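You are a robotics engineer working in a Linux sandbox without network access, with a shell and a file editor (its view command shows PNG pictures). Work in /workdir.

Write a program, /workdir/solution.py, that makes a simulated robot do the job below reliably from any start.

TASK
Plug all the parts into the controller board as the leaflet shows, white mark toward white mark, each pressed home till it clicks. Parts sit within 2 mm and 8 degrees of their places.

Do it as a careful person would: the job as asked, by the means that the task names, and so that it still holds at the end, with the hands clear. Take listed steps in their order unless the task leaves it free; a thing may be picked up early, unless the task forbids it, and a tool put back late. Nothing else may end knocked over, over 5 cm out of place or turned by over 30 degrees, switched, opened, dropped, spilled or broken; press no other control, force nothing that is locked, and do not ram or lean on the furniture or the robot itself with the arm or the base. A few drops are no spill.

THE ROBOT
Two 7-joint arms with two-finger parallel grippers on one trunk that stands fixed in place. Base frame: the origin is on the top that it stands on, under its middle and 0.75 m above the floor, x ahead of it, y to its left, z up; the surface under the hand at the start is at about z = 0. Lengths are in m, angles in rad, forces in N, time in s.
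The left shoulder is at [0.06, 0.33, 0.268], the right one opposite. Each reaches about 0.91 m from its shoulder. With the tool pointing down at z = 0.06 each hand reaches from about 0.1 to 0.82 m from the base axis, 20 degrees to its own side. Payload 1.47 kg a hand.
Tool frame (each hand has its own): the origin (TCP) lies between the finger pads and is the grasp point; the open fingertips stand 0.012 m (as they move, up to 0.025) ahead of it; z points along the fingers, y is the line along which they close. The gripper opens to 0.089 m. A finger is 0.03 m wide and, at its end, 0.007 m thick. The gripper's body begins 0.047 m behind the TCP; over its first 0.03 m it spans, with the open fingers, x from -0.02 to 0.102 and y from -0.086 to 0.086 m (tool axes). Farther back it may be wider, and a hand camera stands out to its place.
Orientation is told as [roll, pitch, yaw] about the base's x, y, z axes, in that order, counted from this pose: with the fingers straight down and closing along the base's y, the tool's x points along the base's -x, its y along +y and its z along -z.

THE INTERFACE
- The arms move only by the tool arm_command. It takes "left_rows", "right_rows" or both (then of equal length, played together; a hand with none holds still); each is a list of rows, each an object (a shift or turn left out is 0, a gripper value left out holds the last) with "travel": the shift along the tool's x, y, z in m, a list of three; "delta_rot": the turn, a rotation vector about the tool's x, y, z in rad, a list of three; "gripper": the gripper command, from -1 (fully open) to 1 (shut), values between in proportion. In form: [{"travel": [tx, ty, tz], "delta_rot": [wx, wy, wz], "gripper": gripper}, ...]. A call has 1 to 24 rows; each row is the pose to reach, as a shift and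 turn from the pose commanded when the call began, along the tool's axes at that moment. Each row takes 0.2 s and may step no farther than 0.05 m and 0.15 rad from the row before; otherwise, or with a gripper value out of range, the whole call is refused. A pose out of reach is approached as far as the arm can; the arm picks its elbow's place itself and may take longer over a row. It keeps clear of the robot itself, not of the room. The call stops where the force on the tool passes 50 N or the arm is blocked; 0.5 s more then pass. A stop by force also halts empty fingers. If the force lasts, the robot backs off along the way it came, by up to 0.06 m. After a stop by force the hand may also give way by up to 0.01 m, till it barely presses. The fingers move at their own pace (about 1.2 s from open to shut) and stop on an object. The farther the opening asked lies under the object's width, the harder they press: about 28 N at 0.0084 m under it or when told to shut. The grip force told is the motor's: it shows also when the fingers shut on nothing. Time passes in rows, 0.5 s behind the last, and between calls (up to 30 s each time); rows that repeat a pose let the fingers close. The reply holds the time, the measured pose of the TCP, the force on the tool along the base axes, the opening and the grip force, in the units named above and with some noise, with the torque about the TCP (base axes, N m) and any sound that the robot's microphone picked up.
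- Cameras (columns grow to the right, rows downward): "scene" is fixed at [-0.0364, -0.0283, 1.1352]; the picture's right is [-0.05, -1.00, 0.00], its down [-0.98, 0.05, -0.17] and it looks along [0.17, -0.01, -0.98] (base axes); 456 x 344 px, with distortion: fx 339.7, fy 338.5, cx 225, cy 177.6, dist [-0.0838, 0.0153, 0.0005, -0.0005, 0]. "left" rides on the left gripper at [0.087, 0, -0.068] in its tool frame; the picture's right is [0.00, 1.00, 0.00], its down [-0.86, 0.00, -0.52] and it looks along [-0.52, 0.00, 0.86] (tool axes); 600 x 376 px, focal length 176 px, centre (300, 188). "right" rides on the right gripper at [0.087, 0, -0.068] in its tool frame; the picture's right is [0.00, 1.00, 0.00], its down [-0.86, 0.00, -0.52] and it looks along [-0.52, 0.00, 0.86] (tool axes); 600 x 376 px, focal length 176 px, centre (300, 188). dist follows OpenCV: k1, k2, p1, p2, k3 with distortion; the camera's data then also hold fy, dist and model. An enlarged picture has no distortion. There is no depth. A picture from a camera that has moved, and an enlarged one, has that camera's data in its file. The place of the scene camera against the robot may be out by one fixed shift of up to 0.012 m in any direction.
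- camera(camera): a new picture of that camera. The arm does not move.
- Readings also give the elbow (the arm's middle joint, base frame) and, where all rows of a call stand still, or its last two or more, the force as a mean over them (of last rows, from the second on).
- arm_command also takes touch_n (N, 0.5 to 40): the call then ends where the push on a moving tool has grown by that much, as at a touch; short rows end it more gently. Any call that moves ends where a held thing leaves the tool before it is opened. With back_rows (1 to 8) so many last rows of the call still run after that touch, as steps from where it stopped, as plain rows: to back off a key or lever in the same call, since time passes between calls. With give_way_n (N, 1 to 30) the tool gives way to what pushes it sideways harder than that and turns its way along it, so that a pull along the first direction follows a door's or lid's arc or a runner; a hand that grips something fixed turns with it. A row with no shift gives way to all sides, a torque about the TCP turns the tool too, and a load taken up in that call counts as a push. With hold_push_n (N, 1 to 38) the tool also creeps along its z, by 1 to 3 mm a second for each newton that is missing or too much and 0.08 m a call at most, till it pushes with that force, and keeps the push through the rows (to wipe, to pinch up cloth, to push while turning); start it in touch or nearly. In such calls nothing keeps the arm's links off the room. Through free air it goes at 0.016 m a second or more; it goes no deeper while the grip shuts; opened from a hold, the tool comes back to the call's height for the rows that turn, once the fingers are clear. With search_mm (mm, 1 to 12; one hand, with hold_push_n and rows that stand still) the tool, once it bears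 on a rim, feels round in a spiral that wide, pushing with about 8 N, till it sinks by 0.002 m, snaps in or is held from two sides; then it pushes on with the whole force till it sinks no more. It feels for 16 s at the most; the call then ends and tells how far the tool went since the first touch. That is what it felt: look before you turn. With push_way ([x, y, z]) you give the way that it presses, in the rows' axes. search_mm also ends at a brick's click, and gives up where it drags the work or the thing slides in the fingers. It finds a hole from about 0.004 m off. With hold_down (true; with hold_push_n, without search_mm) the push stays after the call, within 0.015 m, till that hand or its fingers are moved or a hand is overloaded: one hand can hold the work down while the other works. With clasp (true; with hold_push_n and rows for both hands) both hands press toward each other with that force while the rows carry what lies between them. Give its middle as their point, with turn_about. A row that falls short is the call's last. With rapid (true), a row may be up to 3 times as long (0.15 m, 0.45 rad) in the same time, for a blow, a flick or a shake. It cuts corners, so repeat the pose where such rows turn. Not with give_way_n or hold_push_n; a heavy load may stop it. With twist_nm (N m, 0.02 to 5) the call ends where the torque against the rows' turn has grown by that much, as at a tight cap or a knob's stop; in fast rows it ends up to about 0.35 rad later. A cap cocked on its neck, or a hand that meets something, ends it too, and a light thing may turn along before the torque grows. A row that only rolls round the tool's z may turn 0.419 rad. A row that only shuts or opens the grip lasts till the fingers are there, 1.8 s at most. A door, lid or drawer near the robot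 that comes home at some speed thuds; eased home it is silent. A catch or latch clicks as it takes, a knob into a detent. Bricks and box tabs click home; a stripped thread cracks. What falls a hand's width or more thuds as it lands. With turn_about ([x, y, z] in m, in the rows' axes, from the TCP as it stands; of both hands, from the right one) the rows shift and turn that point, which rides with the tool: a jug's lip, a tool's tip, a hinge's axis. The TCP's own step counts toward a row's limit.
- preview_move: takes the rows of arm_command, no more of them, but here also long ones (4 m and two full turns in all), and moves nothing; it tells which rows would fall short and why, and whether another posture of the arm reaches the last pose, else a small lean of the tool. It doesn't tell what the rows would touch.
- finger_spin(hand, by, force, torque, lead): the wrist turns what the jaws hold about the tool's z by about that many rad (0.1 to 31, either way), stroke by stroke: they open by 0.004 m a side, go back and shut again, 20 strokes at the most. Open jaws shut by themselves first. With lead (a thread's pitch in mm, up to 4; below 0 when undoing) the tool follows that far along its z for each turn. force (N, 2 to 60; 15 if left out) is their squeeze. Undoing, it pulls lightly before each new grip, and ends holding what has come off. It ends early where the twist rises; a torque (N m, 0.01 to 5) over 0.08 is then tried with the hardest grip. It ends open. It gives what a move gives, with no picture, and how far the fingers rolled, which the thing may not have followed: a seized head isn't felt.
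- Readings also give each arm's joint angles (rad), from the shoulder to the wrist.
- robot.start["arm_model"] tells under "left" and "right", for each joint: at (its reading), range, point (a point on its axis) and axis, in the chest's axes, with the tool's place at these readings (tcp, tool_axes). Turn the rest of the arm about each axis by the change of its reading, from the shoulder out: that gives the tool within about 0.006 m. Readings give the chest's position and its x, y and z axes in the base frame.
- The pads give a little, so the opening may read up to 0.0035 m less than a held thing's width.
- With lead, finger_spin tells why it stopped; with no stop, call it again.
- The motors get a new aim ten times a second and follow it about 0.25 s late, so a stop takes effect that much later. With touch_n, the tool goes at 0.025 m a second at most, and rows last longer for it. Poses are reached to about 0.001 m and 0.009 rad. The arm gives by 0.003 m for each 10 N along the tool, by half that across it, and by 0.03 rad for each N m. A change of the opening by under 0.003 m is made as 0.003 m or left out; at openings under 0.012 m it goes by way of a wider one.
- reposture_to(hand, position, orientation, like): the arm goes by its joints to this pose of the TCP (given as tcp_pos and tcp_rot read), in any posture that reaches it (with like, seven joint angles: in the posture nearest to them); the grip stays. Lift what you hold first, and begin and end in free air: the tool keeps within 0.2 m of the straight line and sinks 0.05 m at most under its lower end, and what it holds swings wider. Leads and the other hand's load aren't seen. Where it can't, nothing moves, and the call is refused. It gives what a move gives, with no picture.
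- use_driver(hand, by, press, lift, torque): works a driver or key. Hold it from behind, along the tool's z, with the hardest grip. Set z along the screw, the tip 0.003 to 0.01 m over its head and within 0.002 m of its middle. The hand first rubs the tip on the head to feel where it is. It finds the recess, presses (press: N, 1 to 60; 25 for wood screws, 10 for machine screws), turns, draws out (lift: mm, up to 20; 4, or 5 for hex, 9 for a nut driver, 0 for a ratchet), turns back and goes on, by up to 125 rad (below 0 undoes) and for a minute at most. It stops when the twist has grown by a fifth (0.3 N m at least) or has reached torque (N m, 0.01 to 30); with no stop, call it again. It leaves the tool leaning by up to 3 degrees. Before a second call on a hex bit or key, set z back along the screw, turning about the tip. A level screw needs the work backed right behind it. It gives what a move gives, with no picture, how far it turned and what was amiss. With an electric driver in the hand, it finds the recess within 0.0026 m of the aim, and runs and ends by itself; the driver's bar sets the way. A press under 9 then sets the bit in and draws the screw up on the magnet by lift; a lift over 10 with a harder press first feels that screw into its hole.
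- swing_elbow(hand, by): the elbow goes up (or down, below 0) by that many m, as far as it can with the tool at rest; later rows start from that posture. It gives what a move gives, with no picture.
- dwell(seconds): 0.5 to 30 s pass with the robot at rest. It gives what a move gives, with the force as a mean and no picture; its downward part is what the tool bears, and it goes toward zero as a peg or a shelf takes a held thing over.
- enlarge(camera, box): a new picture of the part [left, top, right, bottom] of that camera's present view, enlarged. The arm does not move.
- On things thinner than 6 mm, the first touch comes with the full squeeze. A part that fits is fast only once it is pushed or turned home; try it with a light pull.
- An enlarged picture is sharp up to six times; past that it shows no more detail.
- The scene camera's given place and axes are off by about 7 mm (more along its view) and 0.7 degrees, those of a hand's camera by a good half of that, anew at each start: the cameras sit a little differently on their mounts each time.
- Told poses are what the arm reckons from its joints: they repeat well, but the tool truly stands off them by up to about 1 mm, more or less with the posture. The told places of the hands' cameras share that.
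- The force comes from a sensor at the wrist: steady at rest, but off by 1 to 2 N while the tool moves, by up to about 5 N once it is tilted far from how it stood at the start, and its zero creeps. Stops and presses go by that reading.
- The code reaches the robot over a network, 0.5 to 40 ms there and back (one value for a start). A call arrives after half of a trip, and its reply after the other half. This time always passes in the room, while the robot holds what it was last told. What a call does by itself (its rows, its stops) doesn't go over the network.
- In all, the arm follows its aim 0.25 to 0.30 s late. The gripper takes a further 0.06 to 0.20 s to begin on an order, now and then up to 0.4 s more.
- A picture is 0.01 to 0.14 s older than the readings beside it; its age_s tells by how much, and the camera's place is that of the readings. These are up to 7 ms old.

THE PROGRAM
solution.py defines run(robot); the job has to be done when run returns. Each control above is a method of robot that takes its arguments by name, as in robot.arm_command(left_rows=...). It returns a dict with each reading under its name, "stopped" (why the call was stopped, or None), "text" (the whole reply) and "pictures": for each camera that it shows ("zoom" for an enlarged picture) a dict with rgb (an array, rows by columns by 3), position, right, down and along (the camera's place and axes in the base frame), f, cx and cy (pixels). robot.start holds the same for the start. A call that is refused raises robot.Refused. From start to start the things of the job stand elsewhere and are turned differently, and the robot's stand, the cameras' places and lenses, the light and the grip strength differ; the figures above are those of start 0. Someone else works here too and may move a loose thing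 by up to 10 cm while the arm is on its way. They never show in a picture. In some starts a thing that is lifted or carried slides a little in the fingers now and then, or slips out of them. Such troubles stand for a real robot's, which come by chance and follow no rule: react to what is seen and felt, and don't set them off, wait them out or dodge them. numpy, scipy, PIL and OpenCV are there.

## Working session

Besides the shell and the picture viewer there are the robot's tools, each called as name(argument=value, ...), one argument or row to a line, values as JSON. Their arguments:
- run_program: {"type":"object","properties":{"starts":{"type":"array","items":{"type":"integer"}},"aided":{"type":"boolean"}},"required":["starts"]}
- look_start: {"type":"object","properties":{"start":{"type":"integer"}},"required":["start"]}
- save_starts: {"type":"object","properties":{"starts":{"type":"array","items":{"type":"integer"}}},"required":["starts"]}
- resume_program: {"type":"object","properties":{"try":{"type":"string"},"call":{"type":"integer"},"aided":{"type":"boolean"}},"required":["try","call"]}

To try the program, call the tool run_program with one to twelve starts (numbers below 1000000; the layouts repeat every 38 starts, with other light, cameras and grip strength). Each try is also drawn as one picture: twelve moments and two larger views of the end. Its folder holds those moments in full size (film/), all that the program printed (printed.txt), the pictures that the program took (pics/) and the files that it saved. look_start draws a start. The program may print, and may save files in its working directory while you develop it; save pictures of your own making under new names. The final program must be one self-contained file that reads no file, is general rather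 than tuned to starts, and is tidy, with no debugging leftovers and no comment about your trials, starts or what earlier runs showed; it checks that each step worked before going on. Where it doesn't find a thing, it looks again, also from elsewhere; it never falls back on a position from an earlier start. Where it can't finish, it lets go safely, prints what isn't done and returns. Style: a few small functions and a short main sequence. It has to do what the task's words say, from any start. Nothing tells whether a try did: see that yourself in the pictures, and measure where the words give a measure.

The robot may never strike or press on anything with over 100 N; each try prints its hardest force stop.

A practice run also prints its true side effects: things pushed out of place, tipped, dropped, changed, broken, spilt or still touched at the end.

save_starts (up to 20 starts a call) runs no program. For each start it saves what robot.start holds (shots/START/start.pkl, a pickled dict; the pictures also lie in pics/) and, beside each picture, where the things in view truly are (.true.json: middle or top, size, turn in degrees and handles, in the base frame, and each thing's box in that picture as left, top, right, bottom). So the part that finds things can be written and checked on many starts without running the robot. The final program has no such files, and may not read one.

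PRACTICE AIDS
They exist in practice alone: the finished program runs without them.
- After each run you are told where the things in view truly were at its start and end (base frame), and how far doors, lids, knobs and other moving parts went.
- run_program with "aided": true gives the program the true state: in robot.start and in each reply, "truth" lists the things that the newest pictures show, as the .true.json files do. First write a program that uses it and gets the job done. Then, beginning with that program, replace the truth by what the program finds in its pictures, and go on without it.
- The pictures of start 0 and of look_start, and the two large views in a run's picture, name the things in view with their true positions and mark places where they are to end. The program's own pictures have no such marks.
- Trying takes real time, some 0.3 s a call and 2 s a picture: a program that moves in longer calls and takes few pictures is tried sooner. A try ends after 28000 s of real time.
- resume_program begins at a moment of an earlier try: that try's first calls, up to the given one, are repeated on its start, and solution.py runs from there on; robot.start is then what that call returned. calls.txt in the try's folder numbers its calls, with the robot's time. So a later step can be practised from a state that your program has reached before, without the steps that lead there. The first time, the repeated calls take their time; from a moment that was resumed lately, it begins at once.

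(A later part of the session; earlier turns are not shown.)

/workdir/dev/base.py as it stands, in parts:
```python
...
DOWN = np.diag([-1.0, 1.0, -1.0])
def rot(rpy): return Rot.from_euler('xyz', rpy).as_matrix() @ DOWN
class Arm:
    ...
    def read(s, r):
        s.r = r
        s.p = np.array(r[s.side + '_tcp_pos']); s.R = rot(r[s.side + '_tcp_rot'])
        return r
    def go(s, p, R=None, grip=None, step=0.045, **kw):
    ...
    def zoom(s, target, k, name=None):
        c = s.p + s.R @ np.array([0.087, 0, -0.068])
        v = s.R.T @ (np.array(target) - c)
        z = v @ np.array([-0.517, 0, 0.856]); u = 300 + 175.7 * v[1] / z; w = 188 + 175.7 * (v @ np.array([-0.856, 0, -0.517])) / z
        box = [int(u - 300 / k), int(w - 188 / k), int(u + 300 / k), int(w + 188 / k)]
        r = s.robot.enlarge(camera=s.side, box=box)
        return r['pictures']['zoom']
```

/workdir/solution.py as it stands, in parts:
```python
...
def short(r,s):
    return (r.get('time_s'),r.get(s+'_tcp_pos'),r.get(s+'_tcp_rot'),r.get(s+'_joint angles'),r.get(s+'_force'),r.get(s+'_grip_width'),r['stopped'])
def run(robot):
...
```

```bash
cd /workdir; head -32 runs/006_start0/printed.txt | cut -c1-700 | grep -v "^left_\|^right_"; ls runs/006_start0/film; python3 -c "
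from PIL import Image
print(Image.open('runs/006_start0/film.png').size)"
```

```text
{'stopped': None, 'text': 'every row is in reach', 'every row is in reach': '', 'pictures': {}} 0.4742391109466553
{'stopped': None, 'text': 'right hand would fall short: row 2 (row 2: joint 2, 7 at its end (1 is at the shoulder); short by 0.002 m and 1.065 rad; another posture of the arm reaches the last pose)', 'right hand would fall short': 'row 2 (row 2: joint 2, 7 at its end (1 is at the shoulder); short by 0.002 m and 1.065 rad; another posture of the arm reaches the last pose)', 'pictures': {}} 0.529008150100708
{'stopped': None, 'text': 'every row is in reach', 'every row is in reach': '', 'pictures': {}} 0.08525943756103516
rp [0.35, 0.4, 0.3] [0, 0, 0] (1.6, [0.35, 0.4003, 0.2999], [-0.002, -0.004, -0.002], [0.723, -0.862, -0.653, 2.36, -0.478, 1.529, -2.864], [0.1, 0.2, -0.1], 0.0887, None) 1.8
time_s: 1.6
rp [0.3608 0.01   0.2143] [0, 0.5, 0] (3.7, [0.3607, 0.0106, 0.2144], [0.002, 0.5, 0.005], [0.447, 0.272, 0.269, 1.752, 0.25, 1.515, -2.489], [-0.3, -0.3, 0.0], 0.0887, None) 2.2
rp [0.2878 0.01   0.162 ] [0, 0.0, 0] (10.8, [0.2871, 0.01, 0.1617], [0.002, -0.003, 0.002], [1.054, -0.117, -0.07, 2.374, -0.012, 0.881, -2.152], [-0.1, 0.3, 0.0], 0.0887, None) 1.6
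rp [0.33   0.0193 0.2165] [0, 0.3, -1.57] (18.4, [0.3301, 0.0191, 0.2164], [-0.004, 0.3, -1.576], [0.44, -0.241, 0.379, 2.381, 0.414, 0.805, -1.011], [-0.3, 0.0, 0.2], 0.0887, None) 2.4
rp [0.3387 0.0131 0.2165] [0, 0.3, -2.8] (25.9, [0.3387, 0.0128, 0.2156], [-0.002, 0.298, -2.801], [-0.435, -0.834, 1.213, 2.358, 0.817, 0.976, -0.014], [-0.2, 0.3, 0.1], 0.0887, None) 2.1
rp [0.3242 0.0027 0.2165] [0, 0.3, 0.9] (35.2, [0.3245, 0.0027, 0.2167], [0.0, 0.3, 0.902], [-0.984, -0.737, 1.543, 1.871, 0.602, 1.627, 2.613], [-0.3, 0.3, 0.3], 0.0887, None) 4.4
rp [0.33   0.0264 0.1192] [0, 0, -1.57] (45.2, [0.3294, 0.0266, 0.1191], [0.0, 0.002, -1.57], [0.686, 0.08, 0.239, 2.288, -0.026, 0.773, -0.628], [-0.2, -0.2, 0.1], 0.0887, None) 4.5
rp [0.35, -0.4, 0.3] [0, 0, 0] (54.5, [0.3503, -0.4004, 0.3], [-0.002, -0.003, 0.002], [-1.682, -1.22, 0.789, 2.307, 0.764, 1.831, 2.035], [-0.1, -0.2, 0.3], 0.0887, None) 4.7
rp [0.3608 0.01   0.2143] [0, 0.5, 0] (57.3, [0.3615, 0.0107, 0.2153], [-0.002, 0.496, -0.003], [0.318, 0.232, 0.37, 1.808, 0.227, 1.508, -2.508], [-0.5, 0.3, -0.1], 0.0887, None) 3.0
rp [0.2878 0.01   0.162 ] [0, 0.0, 0] (65.2, [0.2883, 0.0098, 0.1623], [0.002, 0.004, 0.001], [0.675, -0.171, 0.269, 2.419, 0.061, 0.892, -2.238], [0.2, 0.1, 0.1], 0.0887, None) 2.5
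rp [0.33   0.0007 0.2165] [0, 0.3, 1.57] (72.8, [0.3303, 0.0004, 0.2166], [0.004, 0.296, 1.576], [0.368, -0.297, 0.41, 2.419, 0.45, 0.834, -1.07], [0.0, 0.1, 0.2], 0.0887, None) 2.3
rp [0.3387 0.0069 0.2165] [0, 0.3, 2.8] (80.4, [0.3387, 0.0069, 0.2163], [-0.003, 0.297, 2.803], [-0.394, -0.838, 1.159, 2.407, 0.801, 0.974, -0.037], [0.2, 0.0, 0.0], 0.0887, None) 2.0
rp [0.3242 0.0173 0.2165] [0, 0.3, -0.9] (89.7, [0.3246, 0.0176, 0.2166], [-0.005, 0.298, -0.904], [-0.937, -0.73, 1.485, 1.937, 0.59, 1.609, 2.576], [-0.1, 0.5, -0.1], 0.0887, None) 3.5
rp [ 0.33   -0.0064  0.1192] [0, 0, 1.57] (99.7, [0.33, -0.0068, 0.1187], [0.004, 0.004, 1.567], [0.565, 0.037, 0.328, 2.344, -0.01, 0.763, -0.672], [-0.1, 0.1, 0.2], 0.0887, None) 4.9
rp [0.35, 0.4, 0.3] [0, 0, 0] (108.9, [0.35, 0.4002, 0.2999], [0.0, -0.003, -0.002], [-1.876, -1.396, 0.77, 2.279, 0.862, 2.009, 1.888], [-0.2, 0.2, -0.2], 0.0887, None) 4.0
1 (116.0, [0.2696, -0.1981, 0.0745], [0.002, 0.002, -0.002], [-0.349, -0.874, 1.1, 2.93, 0.965, 0.984, 3.021], [-0.3, 0.0, 0.1], 0.0, None)
(117.1, [0.2697, -0.1982, 0.0746], [0.002, 0.0, -0.002], [-0.349, -0.874, 1.1, 2.93, 0.965, 0.984, 3.021], [-0.4, 0.1, 0.0], 0.0, None)
0.6 (122.0, [0.2697, -0.1982, 0.0745], [0.002, 0.0, -0.002], [-0.349, -0.874, 1.1, 2.93, 0.965, 0.984, 3.021], [-0.3, 0.3, 0.0], 0.018, None)
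(123.0, [0.2697, -0.1982, 0.0745], [0.002, 0.0, -0.002], [-0.349, -0.874, 1.1, 2.93, 0.965, 0.984, 3.021], [-0.6, 0.3, 0.0], 0.018, None)
0.3 (127.8, [0.2697, -0.1982, 0.0745], [0.002, 0.0, -0.002], [-0.349, -0.874, 1.1, 2.93, 0.965, 0.984, 3.019], [-0.5, 0.2, 0.2], 0.0308, None)
00_0s.png
01_11s.png
02_22s.png
03_35s.png
04_47s.png
05_60s.png
06_76s.png
07_90s.png
08_101s.png
09_115s.png
10_128s.png
11_136s.png
(1280, 1000)
```

View /workdir/runs/006_start0/film.png

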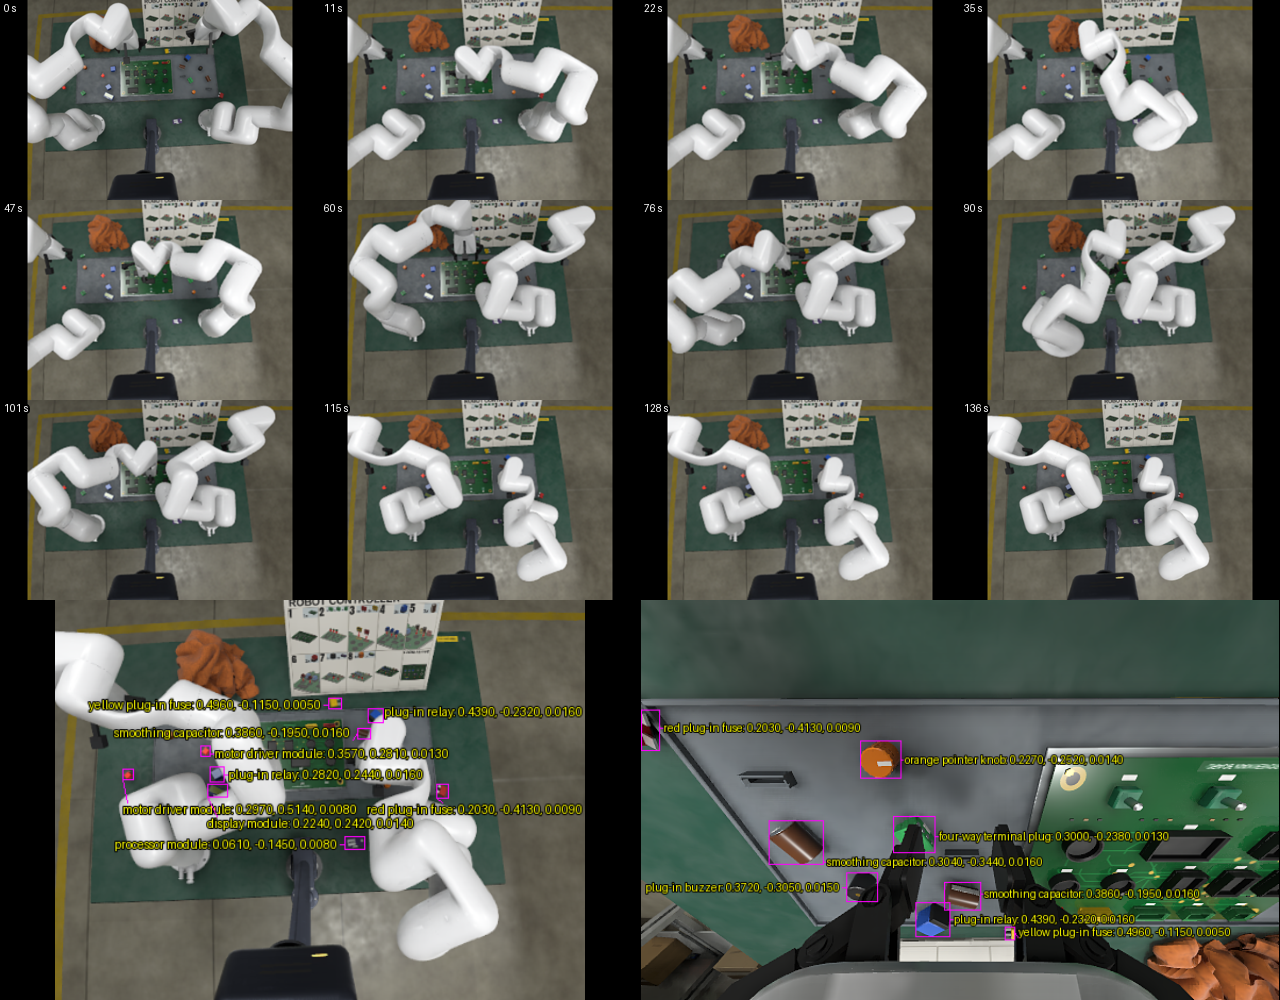

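```bash
cd /workdir; cat > dev/k1.py <<'E'
import pickle,json,numpy as np
from scipy.spatial.transform import Rotation as Rot
np.set_printoptions(precision=4,suppress=True)
for s in (0,7):
  d=pickle.load(open(f'shots/{s}/start.pkl','rb'))
  for side in ('left','right'):
    m=d['arm_model'][side]; P=np.array(m['point']); A=np.array(m['axis']); tcp=np.array(m['tcp']); T=np.array(m['tool_axes']).T
    for i in range(7):
        R=Rot.from_rotvec(-m['at'][i]*A[i]/np.linalg.norm(A[i])).as_matrix(); c=P[i].copy()
        P[i+1:]=(P[i+1:]-c)@R.T+c; A[i+1:]=A[i+1:]@R.T; tcp=R@(tcp-c)+c; T=R@T
    if s==0 or side=='left': print(side); print(np.c_[P-P[0],A]); print(tcp-P[0]); print(T)
rows=[]
for s in range(38):
    for t in json.load(open(f'shots/{s}/pics/000_scene.true.json'))['things']+json.load(open(f'shots/{s}/pics/000_left.true.json'))['things']+json.load(open(f'shots/{s}/pics/000_right.true.json'))['things']:
        if 'controller' in t['name']: continue
        c=np.array(t['centre']); dl=np.hypot(c[0]-.06,c[1]-.33); dr=np.hypot(c[0]-.06,c[1]+.33)
        rows.append((round(min(dl,dr),3),round(max(dl,dr),3),s,t['name'],tuple(t['centre']),t['tilt']))
rows=sorted(set(rows))
for r in rows[:22]: print(r)
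print(np.histogram([r[0] for r in rows],bins=np.arange(0.08,0.62,0.04)))
for r in sorted(rows,key=lambda r:-r[4][0])[:8]: print(r)
for r in sorted(rows,key=lambda r:np.hypot(r[4][0],r[4][1]))[:6]: print(r)
E
python3 dev/k1.py
```

```text
left
[[ 0.      0.      0.      0.      0.     -1.    ]
 [ 0.      0.      0.     -0.0001  1.      0.    ]
 [ 0.0001 -0.      0.293  -0.0001 -0.     -1.    ]
 [ 0.0525  0.      0.293  -0.0001  1.      0.    ]
 [-0.0249 -0.      0.6355 -0.0001 -0.     -1.    ]
 [-0.0249 -0.      0.6355 -0.0001  1.     -0.    ]
 [-0.1009  0.      0.7325 -0.     -0.0001 -1.    ]]
[-0.101   0.0001  0.8823]
[[-1.      0.0001  0.    ]
 [-0.0001 -1.      0.0001]
 [ 0.      0.0001  1.    ]]
right
[[ 0.      0.      0.      0.      0.      1.    ]
 [ 0.      0.      0.     -0.0001  1.      0.    ]
 [-0.     -0.      0.293  -0.0001 -0.      1.    ]
 [ 0.0525  0.0001  0.293  -0.      1.      0.    ]
 [-0.025   0.      0.6355 -0.0001 -0.      1.    ]
 [-0.025   0.      0.6355 -0.      0.9999  0.    ]
 [-0.101   0.      0.7325 -0.0001 -0.      1.    ]]
[-0.101   0.      0.8823]
[[-1.     -0.     -0.0001]
 [ 0.     -1.     -0.    ]
 [-0.0001 -0.      1.    ]]
left
[[ 0.      0.      0.      0.      0.     -1.    ]
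 [ 0.      0.      0.      0.0001  1.      0.    ]
 [ 0.      0.0001  0.293   0.     -0.     -1.    ]
 [ 0.0525  0.      0.293   0.0001  1.      0.    ]
 [-0.025   0.      0.6355  0.      0.     -1.    ]
 [-0.025   0.      0.6355  0.0001  1.      0.    ]
 [-0.1011 -0.      0.7325 -0.     -0.     -1.    ]]
[-0.101  -0.0001  0.8823]
[[-1.     -0.0001  0.    ]
 [ 0.0001 -1.      0.    ]
 [ 0.      0.      1.    ]]
(np.float64(0.097), np.float64(0.564), 25, 'orange pointer knob', (0.076, -0.234, 0.009), 0)
(np.float64(0.101), np.float64(0.559), 17, 'three-way terminal plug', (0.058, 0.229, 0.008), 90)
(np.float64(0.107), np.float64(0.587), 1, 'orange pointer knob', (0.133, -0.252, 0.009), 0)
(np.float64(0.11), np.float64(0.637), 30, 'processor module', (0.165, -0.298, 0.008), 0)
(np.float64(0.111), np.float64(0.679), 1, 'motor driver module', (0.171, 0.34, 0.008), 94)
(np.float64(0.113), np.float64(0.653), 1, 'red plug-in fuse', (0.172, -0.313, 0.005), 88)
(np.float64(0.114), np.float64(0.65), 22, 'red plug-in fuse', (0.172, -0.31, 0.005), 88)
(np.float64(0.114), np.float64(0.697), 31, 'display module', (0.171, 0.358, 0.009), 0)
(np.float64(0.115), np.float64(0.576), 22, 'orange pointer knob', (0.133, -0.241, 0.009), 0)
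(np.float64(0.115), np.float64(0.582), 21, 'display module', (0.139, 0.247, 0.009), 0)
(np.float64(0.115), np.float64(0.631), 11, 'orange pointer knob', (0.169, -0.292, 0.014), 0)
(np.float64(0.116), np.float64(0.567), 11, 'red plug-in fuse', (0.124, -0.233, 0.009), 105)
(np.float64(0.116), np.float64(0.606), 23, 'display module', (0.158, 0.268, 0.01), 7)
(np.float64(0.117), np.float64(0.565), 16, 'processor module', (0.123, -0.231, 0.008), 0)
(np.float64(0.117), np.float64(0.628), 4, 'orange pointer knob', (0.169, -0.288, 0.009), 0)
(np.float64(0.118), np.float64(0.638), 31, 'red plug-in fuse', (0.174, -0.298, 0.005), 88)
(np.float64(0.12), np.float64(0.573), 13, 'smoothing capacitor', (0.137, -0.238, 0.011), 90)
(np.float64(0.12), np.float64(0.748), 37, 'motor driver module', (0.146, 0.413, 0.008), 94)
(np.float64(0.122), np.float64(0.558), 19, 'three-way terminal plug', (0.122, 0.225, 0.008), 90)
(np.float64(0.124), np.float64(0.613), 19, 'motor driver module', (0.17, 0.273, 0.013), 94)
(np.float64(0.125), np.float64(0.619), 18, 'red plug-in fuse', (0.174, -0.278, 0.009), 104)
(np.float64(0.125), np.float64(0.652), 32, 'red plug-in fuse', (0.183, -0.31, 0.009), 102)
(array([16, 33, 57, 56, 72, 87, 87, 77, 55, 41, 18,  3,  0]), array([0.08, 0.12, 0.16, 0.2 , 0.24, 0.28, 0.32, 0.36, 0.4 , 0.44, 0.48,
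       0.52, 0.56, 0.6 ]))
(np.float64(0.47), np.float64(0.856), 14, 'four-way terminal plug', (0.526, -0.388, 0.008), 90)
(np.float64(0.497), np.float64(0.631), 7, 'plug-in relay', (0.508, -0.114, 0.011), 90)
(np.float64(0.504), np.float64(0.613), 20, 'plug-in relay', (0.504, 0.092, 0.011), 90)
(np.float64(0.453), np.float64(0.715), 10, 'plug-in relay', (0.502, -0.232, 0.011), 90)
(np.float64(0.489), np.float64(0.624), 28, 'plug-in relay', (0.499, -0.114, 0.011), 90)
(np.float64(0.438), np.float64(0.776), 32, 'plug-in relay', (0.498, 0.311, 0.011), 90)
(np.float64(0.485), np.float64(0.974), 7, 'plug-in relay', (0.497, -0.54, 0.011), 90)
(np.float64(0.479), np.float64(0.635), 5, 'yellow plug-in fuse', (0.496, 0.131, 0.005), 88)
(np.float64(0.324), np.float64(0.342), 18, 'processor module', (0.102, -0.009, 0.008), 0)
(np.float64(0.276), np.float64(0.386), 33, 'processor module', (0.088, 0.055, 0.008), 0)
(np.float64(0.292), np.float64(0.374), 25, 'processor module', (0.104, 0.041, 0.008), 0)
(np.float64(0.31), np.float64(0.358), 4, 'processor module', (0.112, -0.024, 0.008), 0)
(np.float64(0.33), np.float64(0.339), 30, 'display module', (0.115, 0.005, 0.009), 0)
(np.float64(0.321), np.float64(0.348), 9, 'processor module', (0.115, -0.014, 0.008), 0)
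```

```bash
cd /workdir; cat > dev/kin.py <<'E'
SHOULDER = {'left': np.array([0.06, 0.33, 0.268]), 'right': np.array([0.06, -0.33, 0.268])}
SIGN = {'left': np.array([-1, 1, -1, 1, -1, 1, -1.]), 'right': np.ones(7)}
UPPER, FORE, HAND = np.array([0.0525, 0, 0.293]), np.array([-0.0775, 0, 0.3425]), np.array([-0.076, 0, 0.2468])
LOW = np.array([-3.054, -2.024, -3.054, -0.05, -3.054, -1.658, -3.054]); HIGH = np.array([3.054, 2.059, 3.054, 3.159, 3.054, 3.106, 3.054])
def turn(axis, a):
    a = np.asarray(a, float); R = np.zeros(a.shape + (3, 3)); i, j = (axis + 1) % 3, (axis + 2) % 3
    R[..., axis, axis] = 1; R[..., i, i] = R[..., j, j] = np.cos(a); R[..., j, i] = np.sin(a); R[..., i, j] = -np.sin(a)
    return R
def wrap(a): return (a + np.pi) % (2 * np.pi) - np.pi
def fk(side, q):
    q = np.asarray(q) * SIGN[side]
    R3 = turn(2, q[..., 0]) @ turn(1, q[..., 1]) @ turn(2, q[..., 2]); R4 = R3 @ turn(1, q[..., 3])
    R6 = R4 @ turn(2, q[..., 4]) @ turn(1, q[..., 5])
    e = SHOULDER[side] + R3 @ UPPER; w = e + R4 @ FORE
    return e, w, w + R6 @ HAND, R6 @ turn(2, q[..., 6] + np.pi)
def ik(side, p, R):
    q7 = np.tile(np.linspace(-3, 3, 121), 2); br = np.repeat([1, -1], 121)
    R6 = R @ turn(2, np.pi - q7); d = p - R6 @ HAND - SHOULDER[side]
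    a, b = np.linalg.norm(UPPER), np.linalg.norm(FORE)
    with np.errstate(invalid='ignore'):
        q4 = 0.3998 + np.arccos(((d ** 2).sum(1) - a * a - b * b) / (2 * a * b))
        v = turn(1, -q4) @ UPPER + FORE; u = np.einsum('nji,nj->ni', R6, d)
        q6 = br * np.arccos(v[:, 2] / np.hypot(u[:, 0], u[:, 2])) - np.arctan2(u[:, 0], u[:, 2])
    q5 = np.pi - np.arctan2(u[:, 1], u[:, 0] * np.cos(q6) + u[:, 2] * np.sin(q6))
    R3 = R6 @ turn(1, -q6) @ turn(2, -q5) @ turn(1, -q4)
    q = np.stack([np.arctan2(R3[:, 1, 2], R3[:, 0, 2]), np.arccos(np.clip(R3[:, 2, 2],-1,1)), np.arctan2(R3[:, 2, 1], -R3[:, 2, 0]), q4, q5, q6, q7], 1)
    q = np.vstack([q, q * [1, -1, 1, 1, 1, 1, 1] + [np.pi, 0, np.pi, 0, 0, 0, 0]])
    q = (wrap(q - [0,0,0,1.5,0,0,0]) + [0,0,0,1.5,0,0,0]) * SIGN[side]
    return q[((q > LOW + 0.05) & (q < HIGH - 0.05)).all(1)]
def best(side, p, R):
    q = ik(side, np.array(p), R)
    if not len(q): return None
    m = np.minimum(q - LOW, HIGH - q)
    c = q[:, 2] ** 2 + q[:, 4] ** 2 + 0.2*q[:,0]**2 + 4 * (np.maximum(0.6 - m, 0) ** 2).sum(1)
    return q[c.argmin()]
def rp(A, p, R):
    q = best(A.side, p, R)
    if q is None: print('no ik', p); return None
    try:
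        r = A.read(A.robot.reposture_to(hand=A.side, position=[float(x) for x in p], orientation=[float(x) for x in Rot.from_matrix(R @ DOWN).as_euler('xyz')], like=[float(x) for x in q]))
        print('rp', np.round(p,3), q.round(2), r[A.side + '_joint angles'], r['time_s'], r['stopped']); return r
    except A.robot.Refused as e: print('refused', p, q.round(2), e)
def rlook(A, target, dist, R):
    return rp(A, np.array(target) - R @ np.array([-0.517, 0, 0.856]) * dist - R @ np.array([0.087, 0, -0.068]), R)
def short(r,s):
    return (r.get('time_s'),r.get(s+'_tcp_pos'),r.get(s+'_tcp_rot'),r.get(s+'_force'),r.get(s+'_grip_width'),r.get(s+'_grip_force'),r['stopped'],[l for l in r['text'].split('\n') if not l.startswith(('left_','right_','chest','time_s')) and 'joints allow' not in l])
E
cat > /tmp/t.py <<'E'
import time
for s in range(5):
    d=pickle.load(open(f'shots/{s}/start.pkl','rb'))
    for side in ('left','right'):
        e,w,p,R=fk(side,d[side+'_joint angles']); print((p-d[side+'_tcp_pos']).round(4),(e-d[side+'_elbow']).round(4),np.abs(R-rot(d[side+'_tcp_rot'])).max().round(4),end=' ')
        t=time.time(); q=ik(side,p,R); dt=time.time()-t; print(len(q),np.abs(fk(side,q)[2]-p).max().round(5),np.abs(q-d[side+'_joint angles']).max(1).min().round(3),round(dt,4))
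E
cat dev/base.py dev/kin.py /tmp/t.py > /tmp/tt.py; python3 /tmp/tt.py
cat > dev/e4.py <<'E'
def run(robot):
    L, R = Arm(robot, 'left'), Arm(robot, 'right')
    out=[]
    def shot(A,tg,k,B):
        A.read(robot.dwell(seconds=0.5)); B.read(A.r)
        out.append((A.zoom(tg,k),B.p,B.R,A.r[B.side+'_grip_width']))
    rp(L,[0.33,0.15,0.2],rot([0,0,0]))
    rlook(R,[0.30,0.15,0.27],0.36,rot([0,-1.0,1.57]))
    shot(R,[0.30,0.15,0.28],1.6,L); shot(R,[0.30,0.15,0.23],3,L)
    rp(L,[0.30,0.15,0.2],rot([0,0,1.57]))
    shot(R,[0.30,0.15,0.28],1.6,L);shot(R,[0.30,0.15,0.23],3,L)
    L.go(L.p,grip=0.55); shot(R,[0.30,0.15,0.23],3,L)
    L.go(L.p,grip=1); shot(R,[0.30,0.15,0.23],3,L)
    rp(L,[0.35,0.45,0.3],rot([0,0,0.5]))
    rlook(R,[0.0,0.0,0.1],0.33,rot([0,-0.6,2.2])); shot(R,[0,0,0.1],1,L)
    rlook(R,[0.061,-0.145,0.01],0.2,rot([0,0.4,2.8])); shot(R,[0.061,-0.145,0.01],6,L)
    rlook(R,[0.061,-0.145,0.01],0.2,rot([0,-0.1,2.4])); shot(R,[0.061,-0.145,0.01],6,L)
    rp(R,[0.35,-0.45,0.3],rot([0,0,-0.5]))
    rlook(L,[0.0,0.0,0.1],0.33,rot([0,-0.6,-2.2])); shot(L,[0,0,0.1],1,R)
    pickle.dump(out,open('out.pkl','wb'))
    rp(L,[0.33,0.35,0.3],rot([0,0,1.57]))
    rp(L,[0.40,0.36,0.08],rot([0,0,1.57]))
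    for g in (1,0.6,0.3,0,-0.5):
        L.go(L.p,grip=g); L.read(robot.dwell(seconds=1))
        L.go([0.40,0.36,0.04])
        r=L.go([0.40,0.36,0.01],step=0.004,touch_n=3); print(g,short(r,'left'))
        print(short(robot.dwell(seconds=0.5),'left'),L.r['left_joint angles'])
        L.go([0.40,0.36,0.06])
E
cat dev/base.py dev/kin.py dev/e4.py > solution.py
```

```text
[0.0004 0.0003 0.0001] [ 0.0002 -0.0005 -0.0003] 0.0014 129 1e-05 0.029 0.0006
[ 0.0005 -0.0005  0.0001] [-0.0002 -0.0005 -0.0003] 0.0014 168 1e-05 0.028 0.0003
[-0.0004 -0.0002  0.0003] [-0.     -0.0003  0.    ] 0.0019 137 1e-05 0.054 0.0004
[ 0.0001  0.0002 -0.0003] [ 0.0003 -0.0004 -0.0003] 0.0003 191 1e-05 0.035 0.0003
[0.0008 0.0006 0.0005] [ 0.0001  0.0004 -0.0006] 0.0009 89 1e-05 0.087 0.0003
[-0.0007 -0.0004  0.0001] [-0.0002 -0.      0.0003] 0.002 128 1e-05 0.113 0.0003
[-0.0004 -0.     -0.0003] [0.     0.0005 0.0001] 0.002 164 1e-05 0.012 0.0003
[-0.0001  0.0001  0.0001] [ 0.0001 -0.0001  0.0003] 0.0009 104 1e-05 0.091 0.0003
[ 0.     -0.0005  0.0005] [-0.     -0.0003 -0.0002] 0.002 171 1e-05 0.004 0.0003
[ 0.     -0.0001 -0.0003] [ 0.0004 -0.0002 -0.0004] 0.0007 104 1e-05 0.094 0.0003
```

run_program(
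  starts=[0],
)

```text
start 0: the program crashed; ended at 22 s after 21 calls; force stops 0; side effects: none; picture: runs/007_start0/film.png
truly, at the start (base frame, m): plug-in relay middle [0.393, 0.216, 0.016], turned 5.0 degrees; plug-in relay middle [0.282, 0.244, 0.016], turned 30.0 degrees; plug-in relay middle [0.439, -0.232, 0.016], turned 134.0 degrees; smoothing capacitor middle [0.386, -0.195, 0.016], turned 159.0 degrees; smoothing capacitor middle [0.304, -0.344, 0.016], turned -68.0 degrees; two-way terminal plug middle [0.489, 0.408, 0.008], turned 18.0 degrees; three-way terminal plug middle [0.252, 0.394, 0.013], turned 35.0 degrees; four-way terminal plug middle [0.3, -0.238, 0.013], turned -154.0 degrees; yellow plug-in fuse middle [0.496, -0.115, 0.005], turned -171.0 degrees; red plug-in fuse middle [0.203, -0.413, 0.009], turned -24.0 degrees; motor driver module middle [0.297, 0.514, 0.008], turned -144.0 degrees; motor driver module middle [0.357, 0.281, 0.013], turned -129.0 degrees; processor module middle [0.061, -0.145, 0.008], turned -83.0 degrees; plug-in buzzer middle [0.372, -0.305, 0.015], turned 76.0 degrees; display module middle [0.224, 0.242, 0.014], turned -117.0 degrees; orange pointer knob middle [0.227, -0.252, 0.014], turned -179.0 degrees
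truly, at the end (base frame, m): plug-in relay middle [0.393, 0.216, 0.016], turned 5.0 degrees; plug-in relay middle [0.282, 0.244, 0.016], turned 30.0 degrees; plug-in relay middle [0.439, -0.232, 0.016], turned 134.0 degrees; smoothing capacitor middle [0.386, -0.195, 0.016], turned 159.0 degrees; smoothing capacitor middle [0.304, -0.344, 0.016], turned -68.0 degrees; two-way terminal plug middle [0.489, 0.408, 0.008], turned 18.0 degrees; three-way terminal plug middle [0.252, 0.394, 0.013], turned 35.0 degrees; four-way terminal plug middle [0.3, -0.238, 0.013], turned -154.0 degrees; yellow plug-in fuse middle [0.496, -0.115, 0.005], turned -171.0 degrees; red plug-in fuse middle [0.203, -0.413, 0.009], turned -24.0 degrees; motor driver module middle [0.297, 0.514, 0.008], turned -144.0 degrees; motor driver module middle [0.357, 0.281, 0.013], turned -129.0 degrees; processor module middle [0.061, -0.145, 0.008], turned -83.0 degrees; plug-in buzzer middle [0.372, -0.305, 0.015], turned 76.0 degrees; display module middle [0.224, 0.242, 0.014], turned -117.0 degrees; orange pointer knob middle [0.227, -0.252, 0.014], turned -179.0 degrees
rp [0.33 0.15 0.2 ] [ 0.6  -0.47 -0.01  2.57 -0.    1.04 -2.55] [0.607, -0.471, -0.017, 2.573, -0.01, 1.04, -2.543] 1.3 None
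rp [ 0.3   -0.106  0.316] [ 0.84 -0.99 -0.5   2.8   0.62  0.86  1.7 ] [0.82, -0.988, -0.487, 2.803, 0.642, 0.869, 1.684] 6.6 None
rp [0.3  0.15 0.2 ] [ 0.5  -0.57  0.13  2.64  0.08  1.07 -1.  ] [0.503, -0.572, 0.131, 2.641, 0.079, 1.072, -0.993] 11.2 None
rp [0.35 0.45 0.3 ] [ 0.31 -0.68 -0.52  2.34 -0.32  1.42 -2.7 ] [0.325, -0.688, -0.532, 2.337, -0.328, 1.426, -2.697] 20.9 None
refused [ 0.11188043 -0.15370392  0.22980823] [ 0.54 -1.35 -0.07  2.98  0.53  1.58  1.45] it found no way there; nothing moved
Traceback (most recent call last):
  File "solution.py", line 93, in run
    rlook(R,[0.0,0.0,0.1],0.33,rot([0,-0.6,2.2])); shot(R,[0,0,0.1],1,L)
                                                   ~~~~^^^^^^^^^^^^^^^^^
  File "solution.py", line 84, in shot
    out.append((A.zoom(tg,k),B.p,B.R,A.r[B.side+'_grip_width']))
                ~~~~~~^^^^^^
  File "solution.py", line 31, in zoom
    r = s.robot.enlarge(camera=s.side, box=box)
Refused: -144 is not a number from 0 to 376
```

```bash
cd /workdir; cat > /tmp/v.py <<'E'
import glob,json,cv2,numpy as np
f=sorted(glob.glob('runs/007_start0/pics/*zoom.png')); print(f)
ims=[]
for k,(fn,c) in enumerate(zip(f,[(0.33,0.15,0.2)]*2+[(0.30,0.15,0.2)]*4)):
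    im=cv2.imread(fn); j=json.load(open(fn[:-3]+'json'))
    # rectify on the plane y = const through the TCP
    s=2.6e3 if k in (0,2) else 4.5e3
    X,Z=np.meshgrid((np.arange(600)-300)/s,(520-np.arange(600))/s if k in(0,2) else (430-np.arange(600))/s)
    P=np.stack([c[0]+X,c[1]+0*X,c[2]+Z],-1)-j['position']
    d=P@j['along']; u=j['cx']+j['f']*(P@j['right'])/d; v=j['cy']+j['f']*(P@j['down'])/d
    o=cv2.remap(im,u.astype('f4')-.5,v.astype('f4')-.5,cv2.INTER_CUBIC)
    o=(255*(o/255.)**0.6).astype('u1')
    for a in range(-12,21):
        x=int(300+a*.01*s); z=int((520 if k in(0,2) else 430)-a*.01*s)
        cv2.line(o,(x,0),(x,600),(0,255,255) if a==0 else (0,140,0),1) if a%2==0 else 0
        if a%2==0: cv2.line(o,(0,z),(600,z),(0,255,255) if a==0 else (0,140,0),1); cv2.putText(o,str(a*10),(0,z),0,.4,(0,0,255))
    ims.append(o)
cv2.imwrite('/tmp/a.png',np.vstack([np.hstack([ims[0],ims[2],ims[1]]),np.hstack(ims[3:6])]))
E
python3 /tmp/v.py
```

```text
['runs/007_start0/pics/005_zoom.png', 'runs/007_start0/pics/007_zoom.png', 'runs/007_start0/pics/011_zoom.png', 'runs/007_start0/pics/013_zoom.png', 'runs/007_start0/pics/016_zoom.png', 'runs/007_start0/pics/020_zoom.png']
```

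View /tmp/a.png

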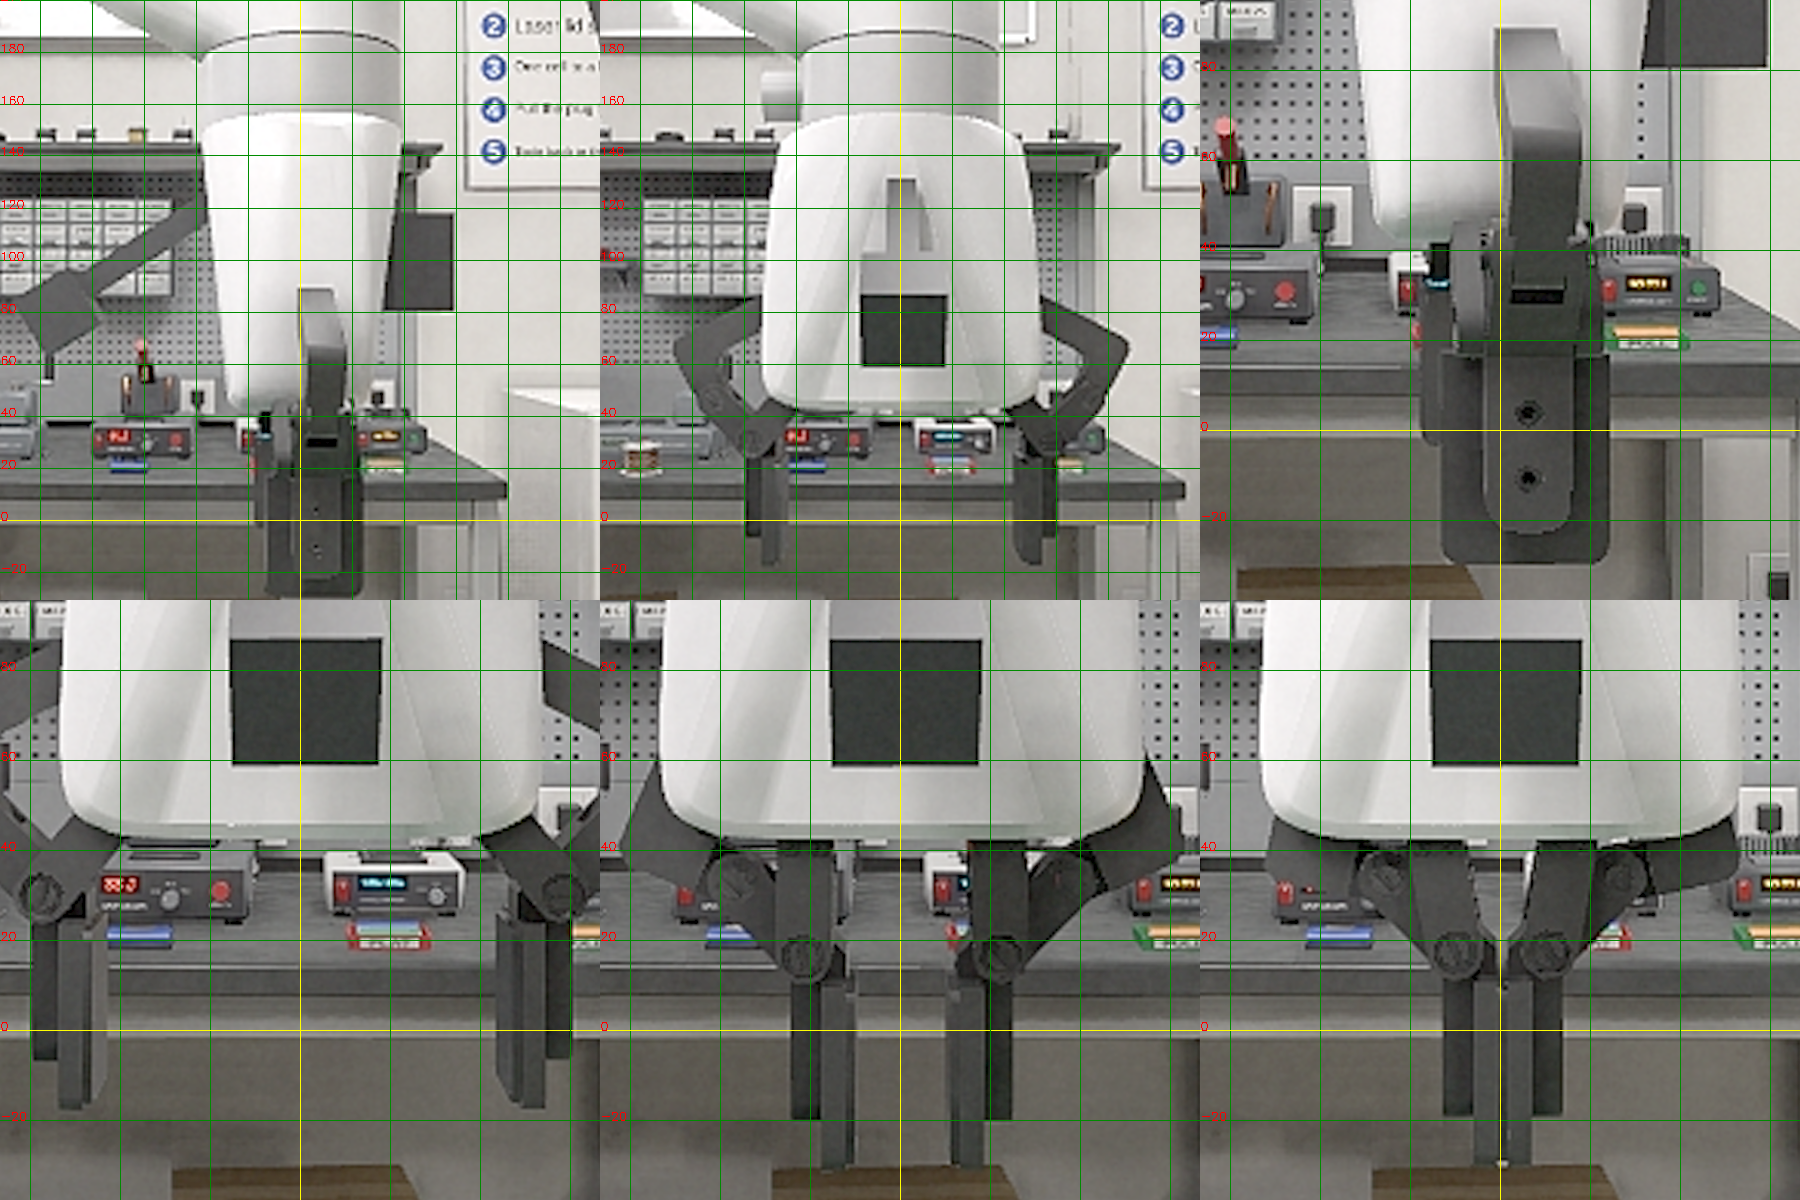

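```bash
cd /workdir; python3 - <<'E'
s=open('dev/base.py').read()
s=s.replace("        box = [int","        u = np.clip(u, 300/k, 600-300/k); w = np.clip(w, 188/k, 376-188/k)\n        box = [int")
open('dev/base.py','w').write(s)
E
cat > dev/e4.py <<'E'
def run(robot):
    L, R = Arm(robot, 'left'), Arm(robot, 'right')
    t0=time.time(); print('began',t0)
    out=[]
    def shot(A,tg,k,B):
        A.read(robot.dwell(seconds=0.5)); B.read(A.r)
        out.append((A.zoom(tg,k),B.p,B.R,A.r[B.side+'_grip_width']))
    rp(L,[0.30,0.15,0.2],rot([0,0,2.4]))
    rlook(R,[0.30,0.15,0.27],0.36,rot([0,-1.0,1.57]))
    shot(R,[0.30,0.15,0.28],1.6,L)
    rp(L,[0.30,0.15,0.2],rot([0,0,3.14])); shot(R,[0.30,0.15,0.28],1.6,L)
    rp(L,[0.35,0.45,0.3],rot([0,0,0.5]))
    rlook(R,[0.0,0.0,0.1],0.4,rot([0,-0.6,3.0])); shot(R,[0,0,0.1],1,L)
    rlook(R,[0.061,-0.145,0.01],0.25,rot([0,0.0,2.8])); shot(R,[0.061,-0.145,0.01],6,L)
    rp(R,[0.35,-0.45,0.3],rot([0,0,-0.5]))
    rlook(L,[0.061,-0.145,0.01],0.25,rot([0,0.2,-2.4])); shot(L,[0.061,-0.145,0.01],6,R); shot(L,[0.0,0,0.1],1,R)
    pickle.dump(out,open('out.pkl','wb'))
    rp(L,[0.33,0.35,0.3],rot([0,0,1.57]))
    rp(L,[0.40,0.36,0.08],rot([0,0,1.57]))
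    for g in (1,0.6,0.3,0,-0.3):
        L.go(L.p,grip=g); L.read(robot.dwell(seconds=1))
        L.go([0.40,0.36,0.04])
        r=L.go([0.40,0.36,0.01],step=0.004,touch_n=3); print(g,short(r,'left'))
        print(short(robot.dwell(seconds=0.5),'left'),L.r['left_joint angles'])
        L.go([0.40,0.36,0.06])
    print('ended',time.time())
E
cat dev/base.py dev/kin.py dev/e4.py > solution.py
```

```text
(no output)
```

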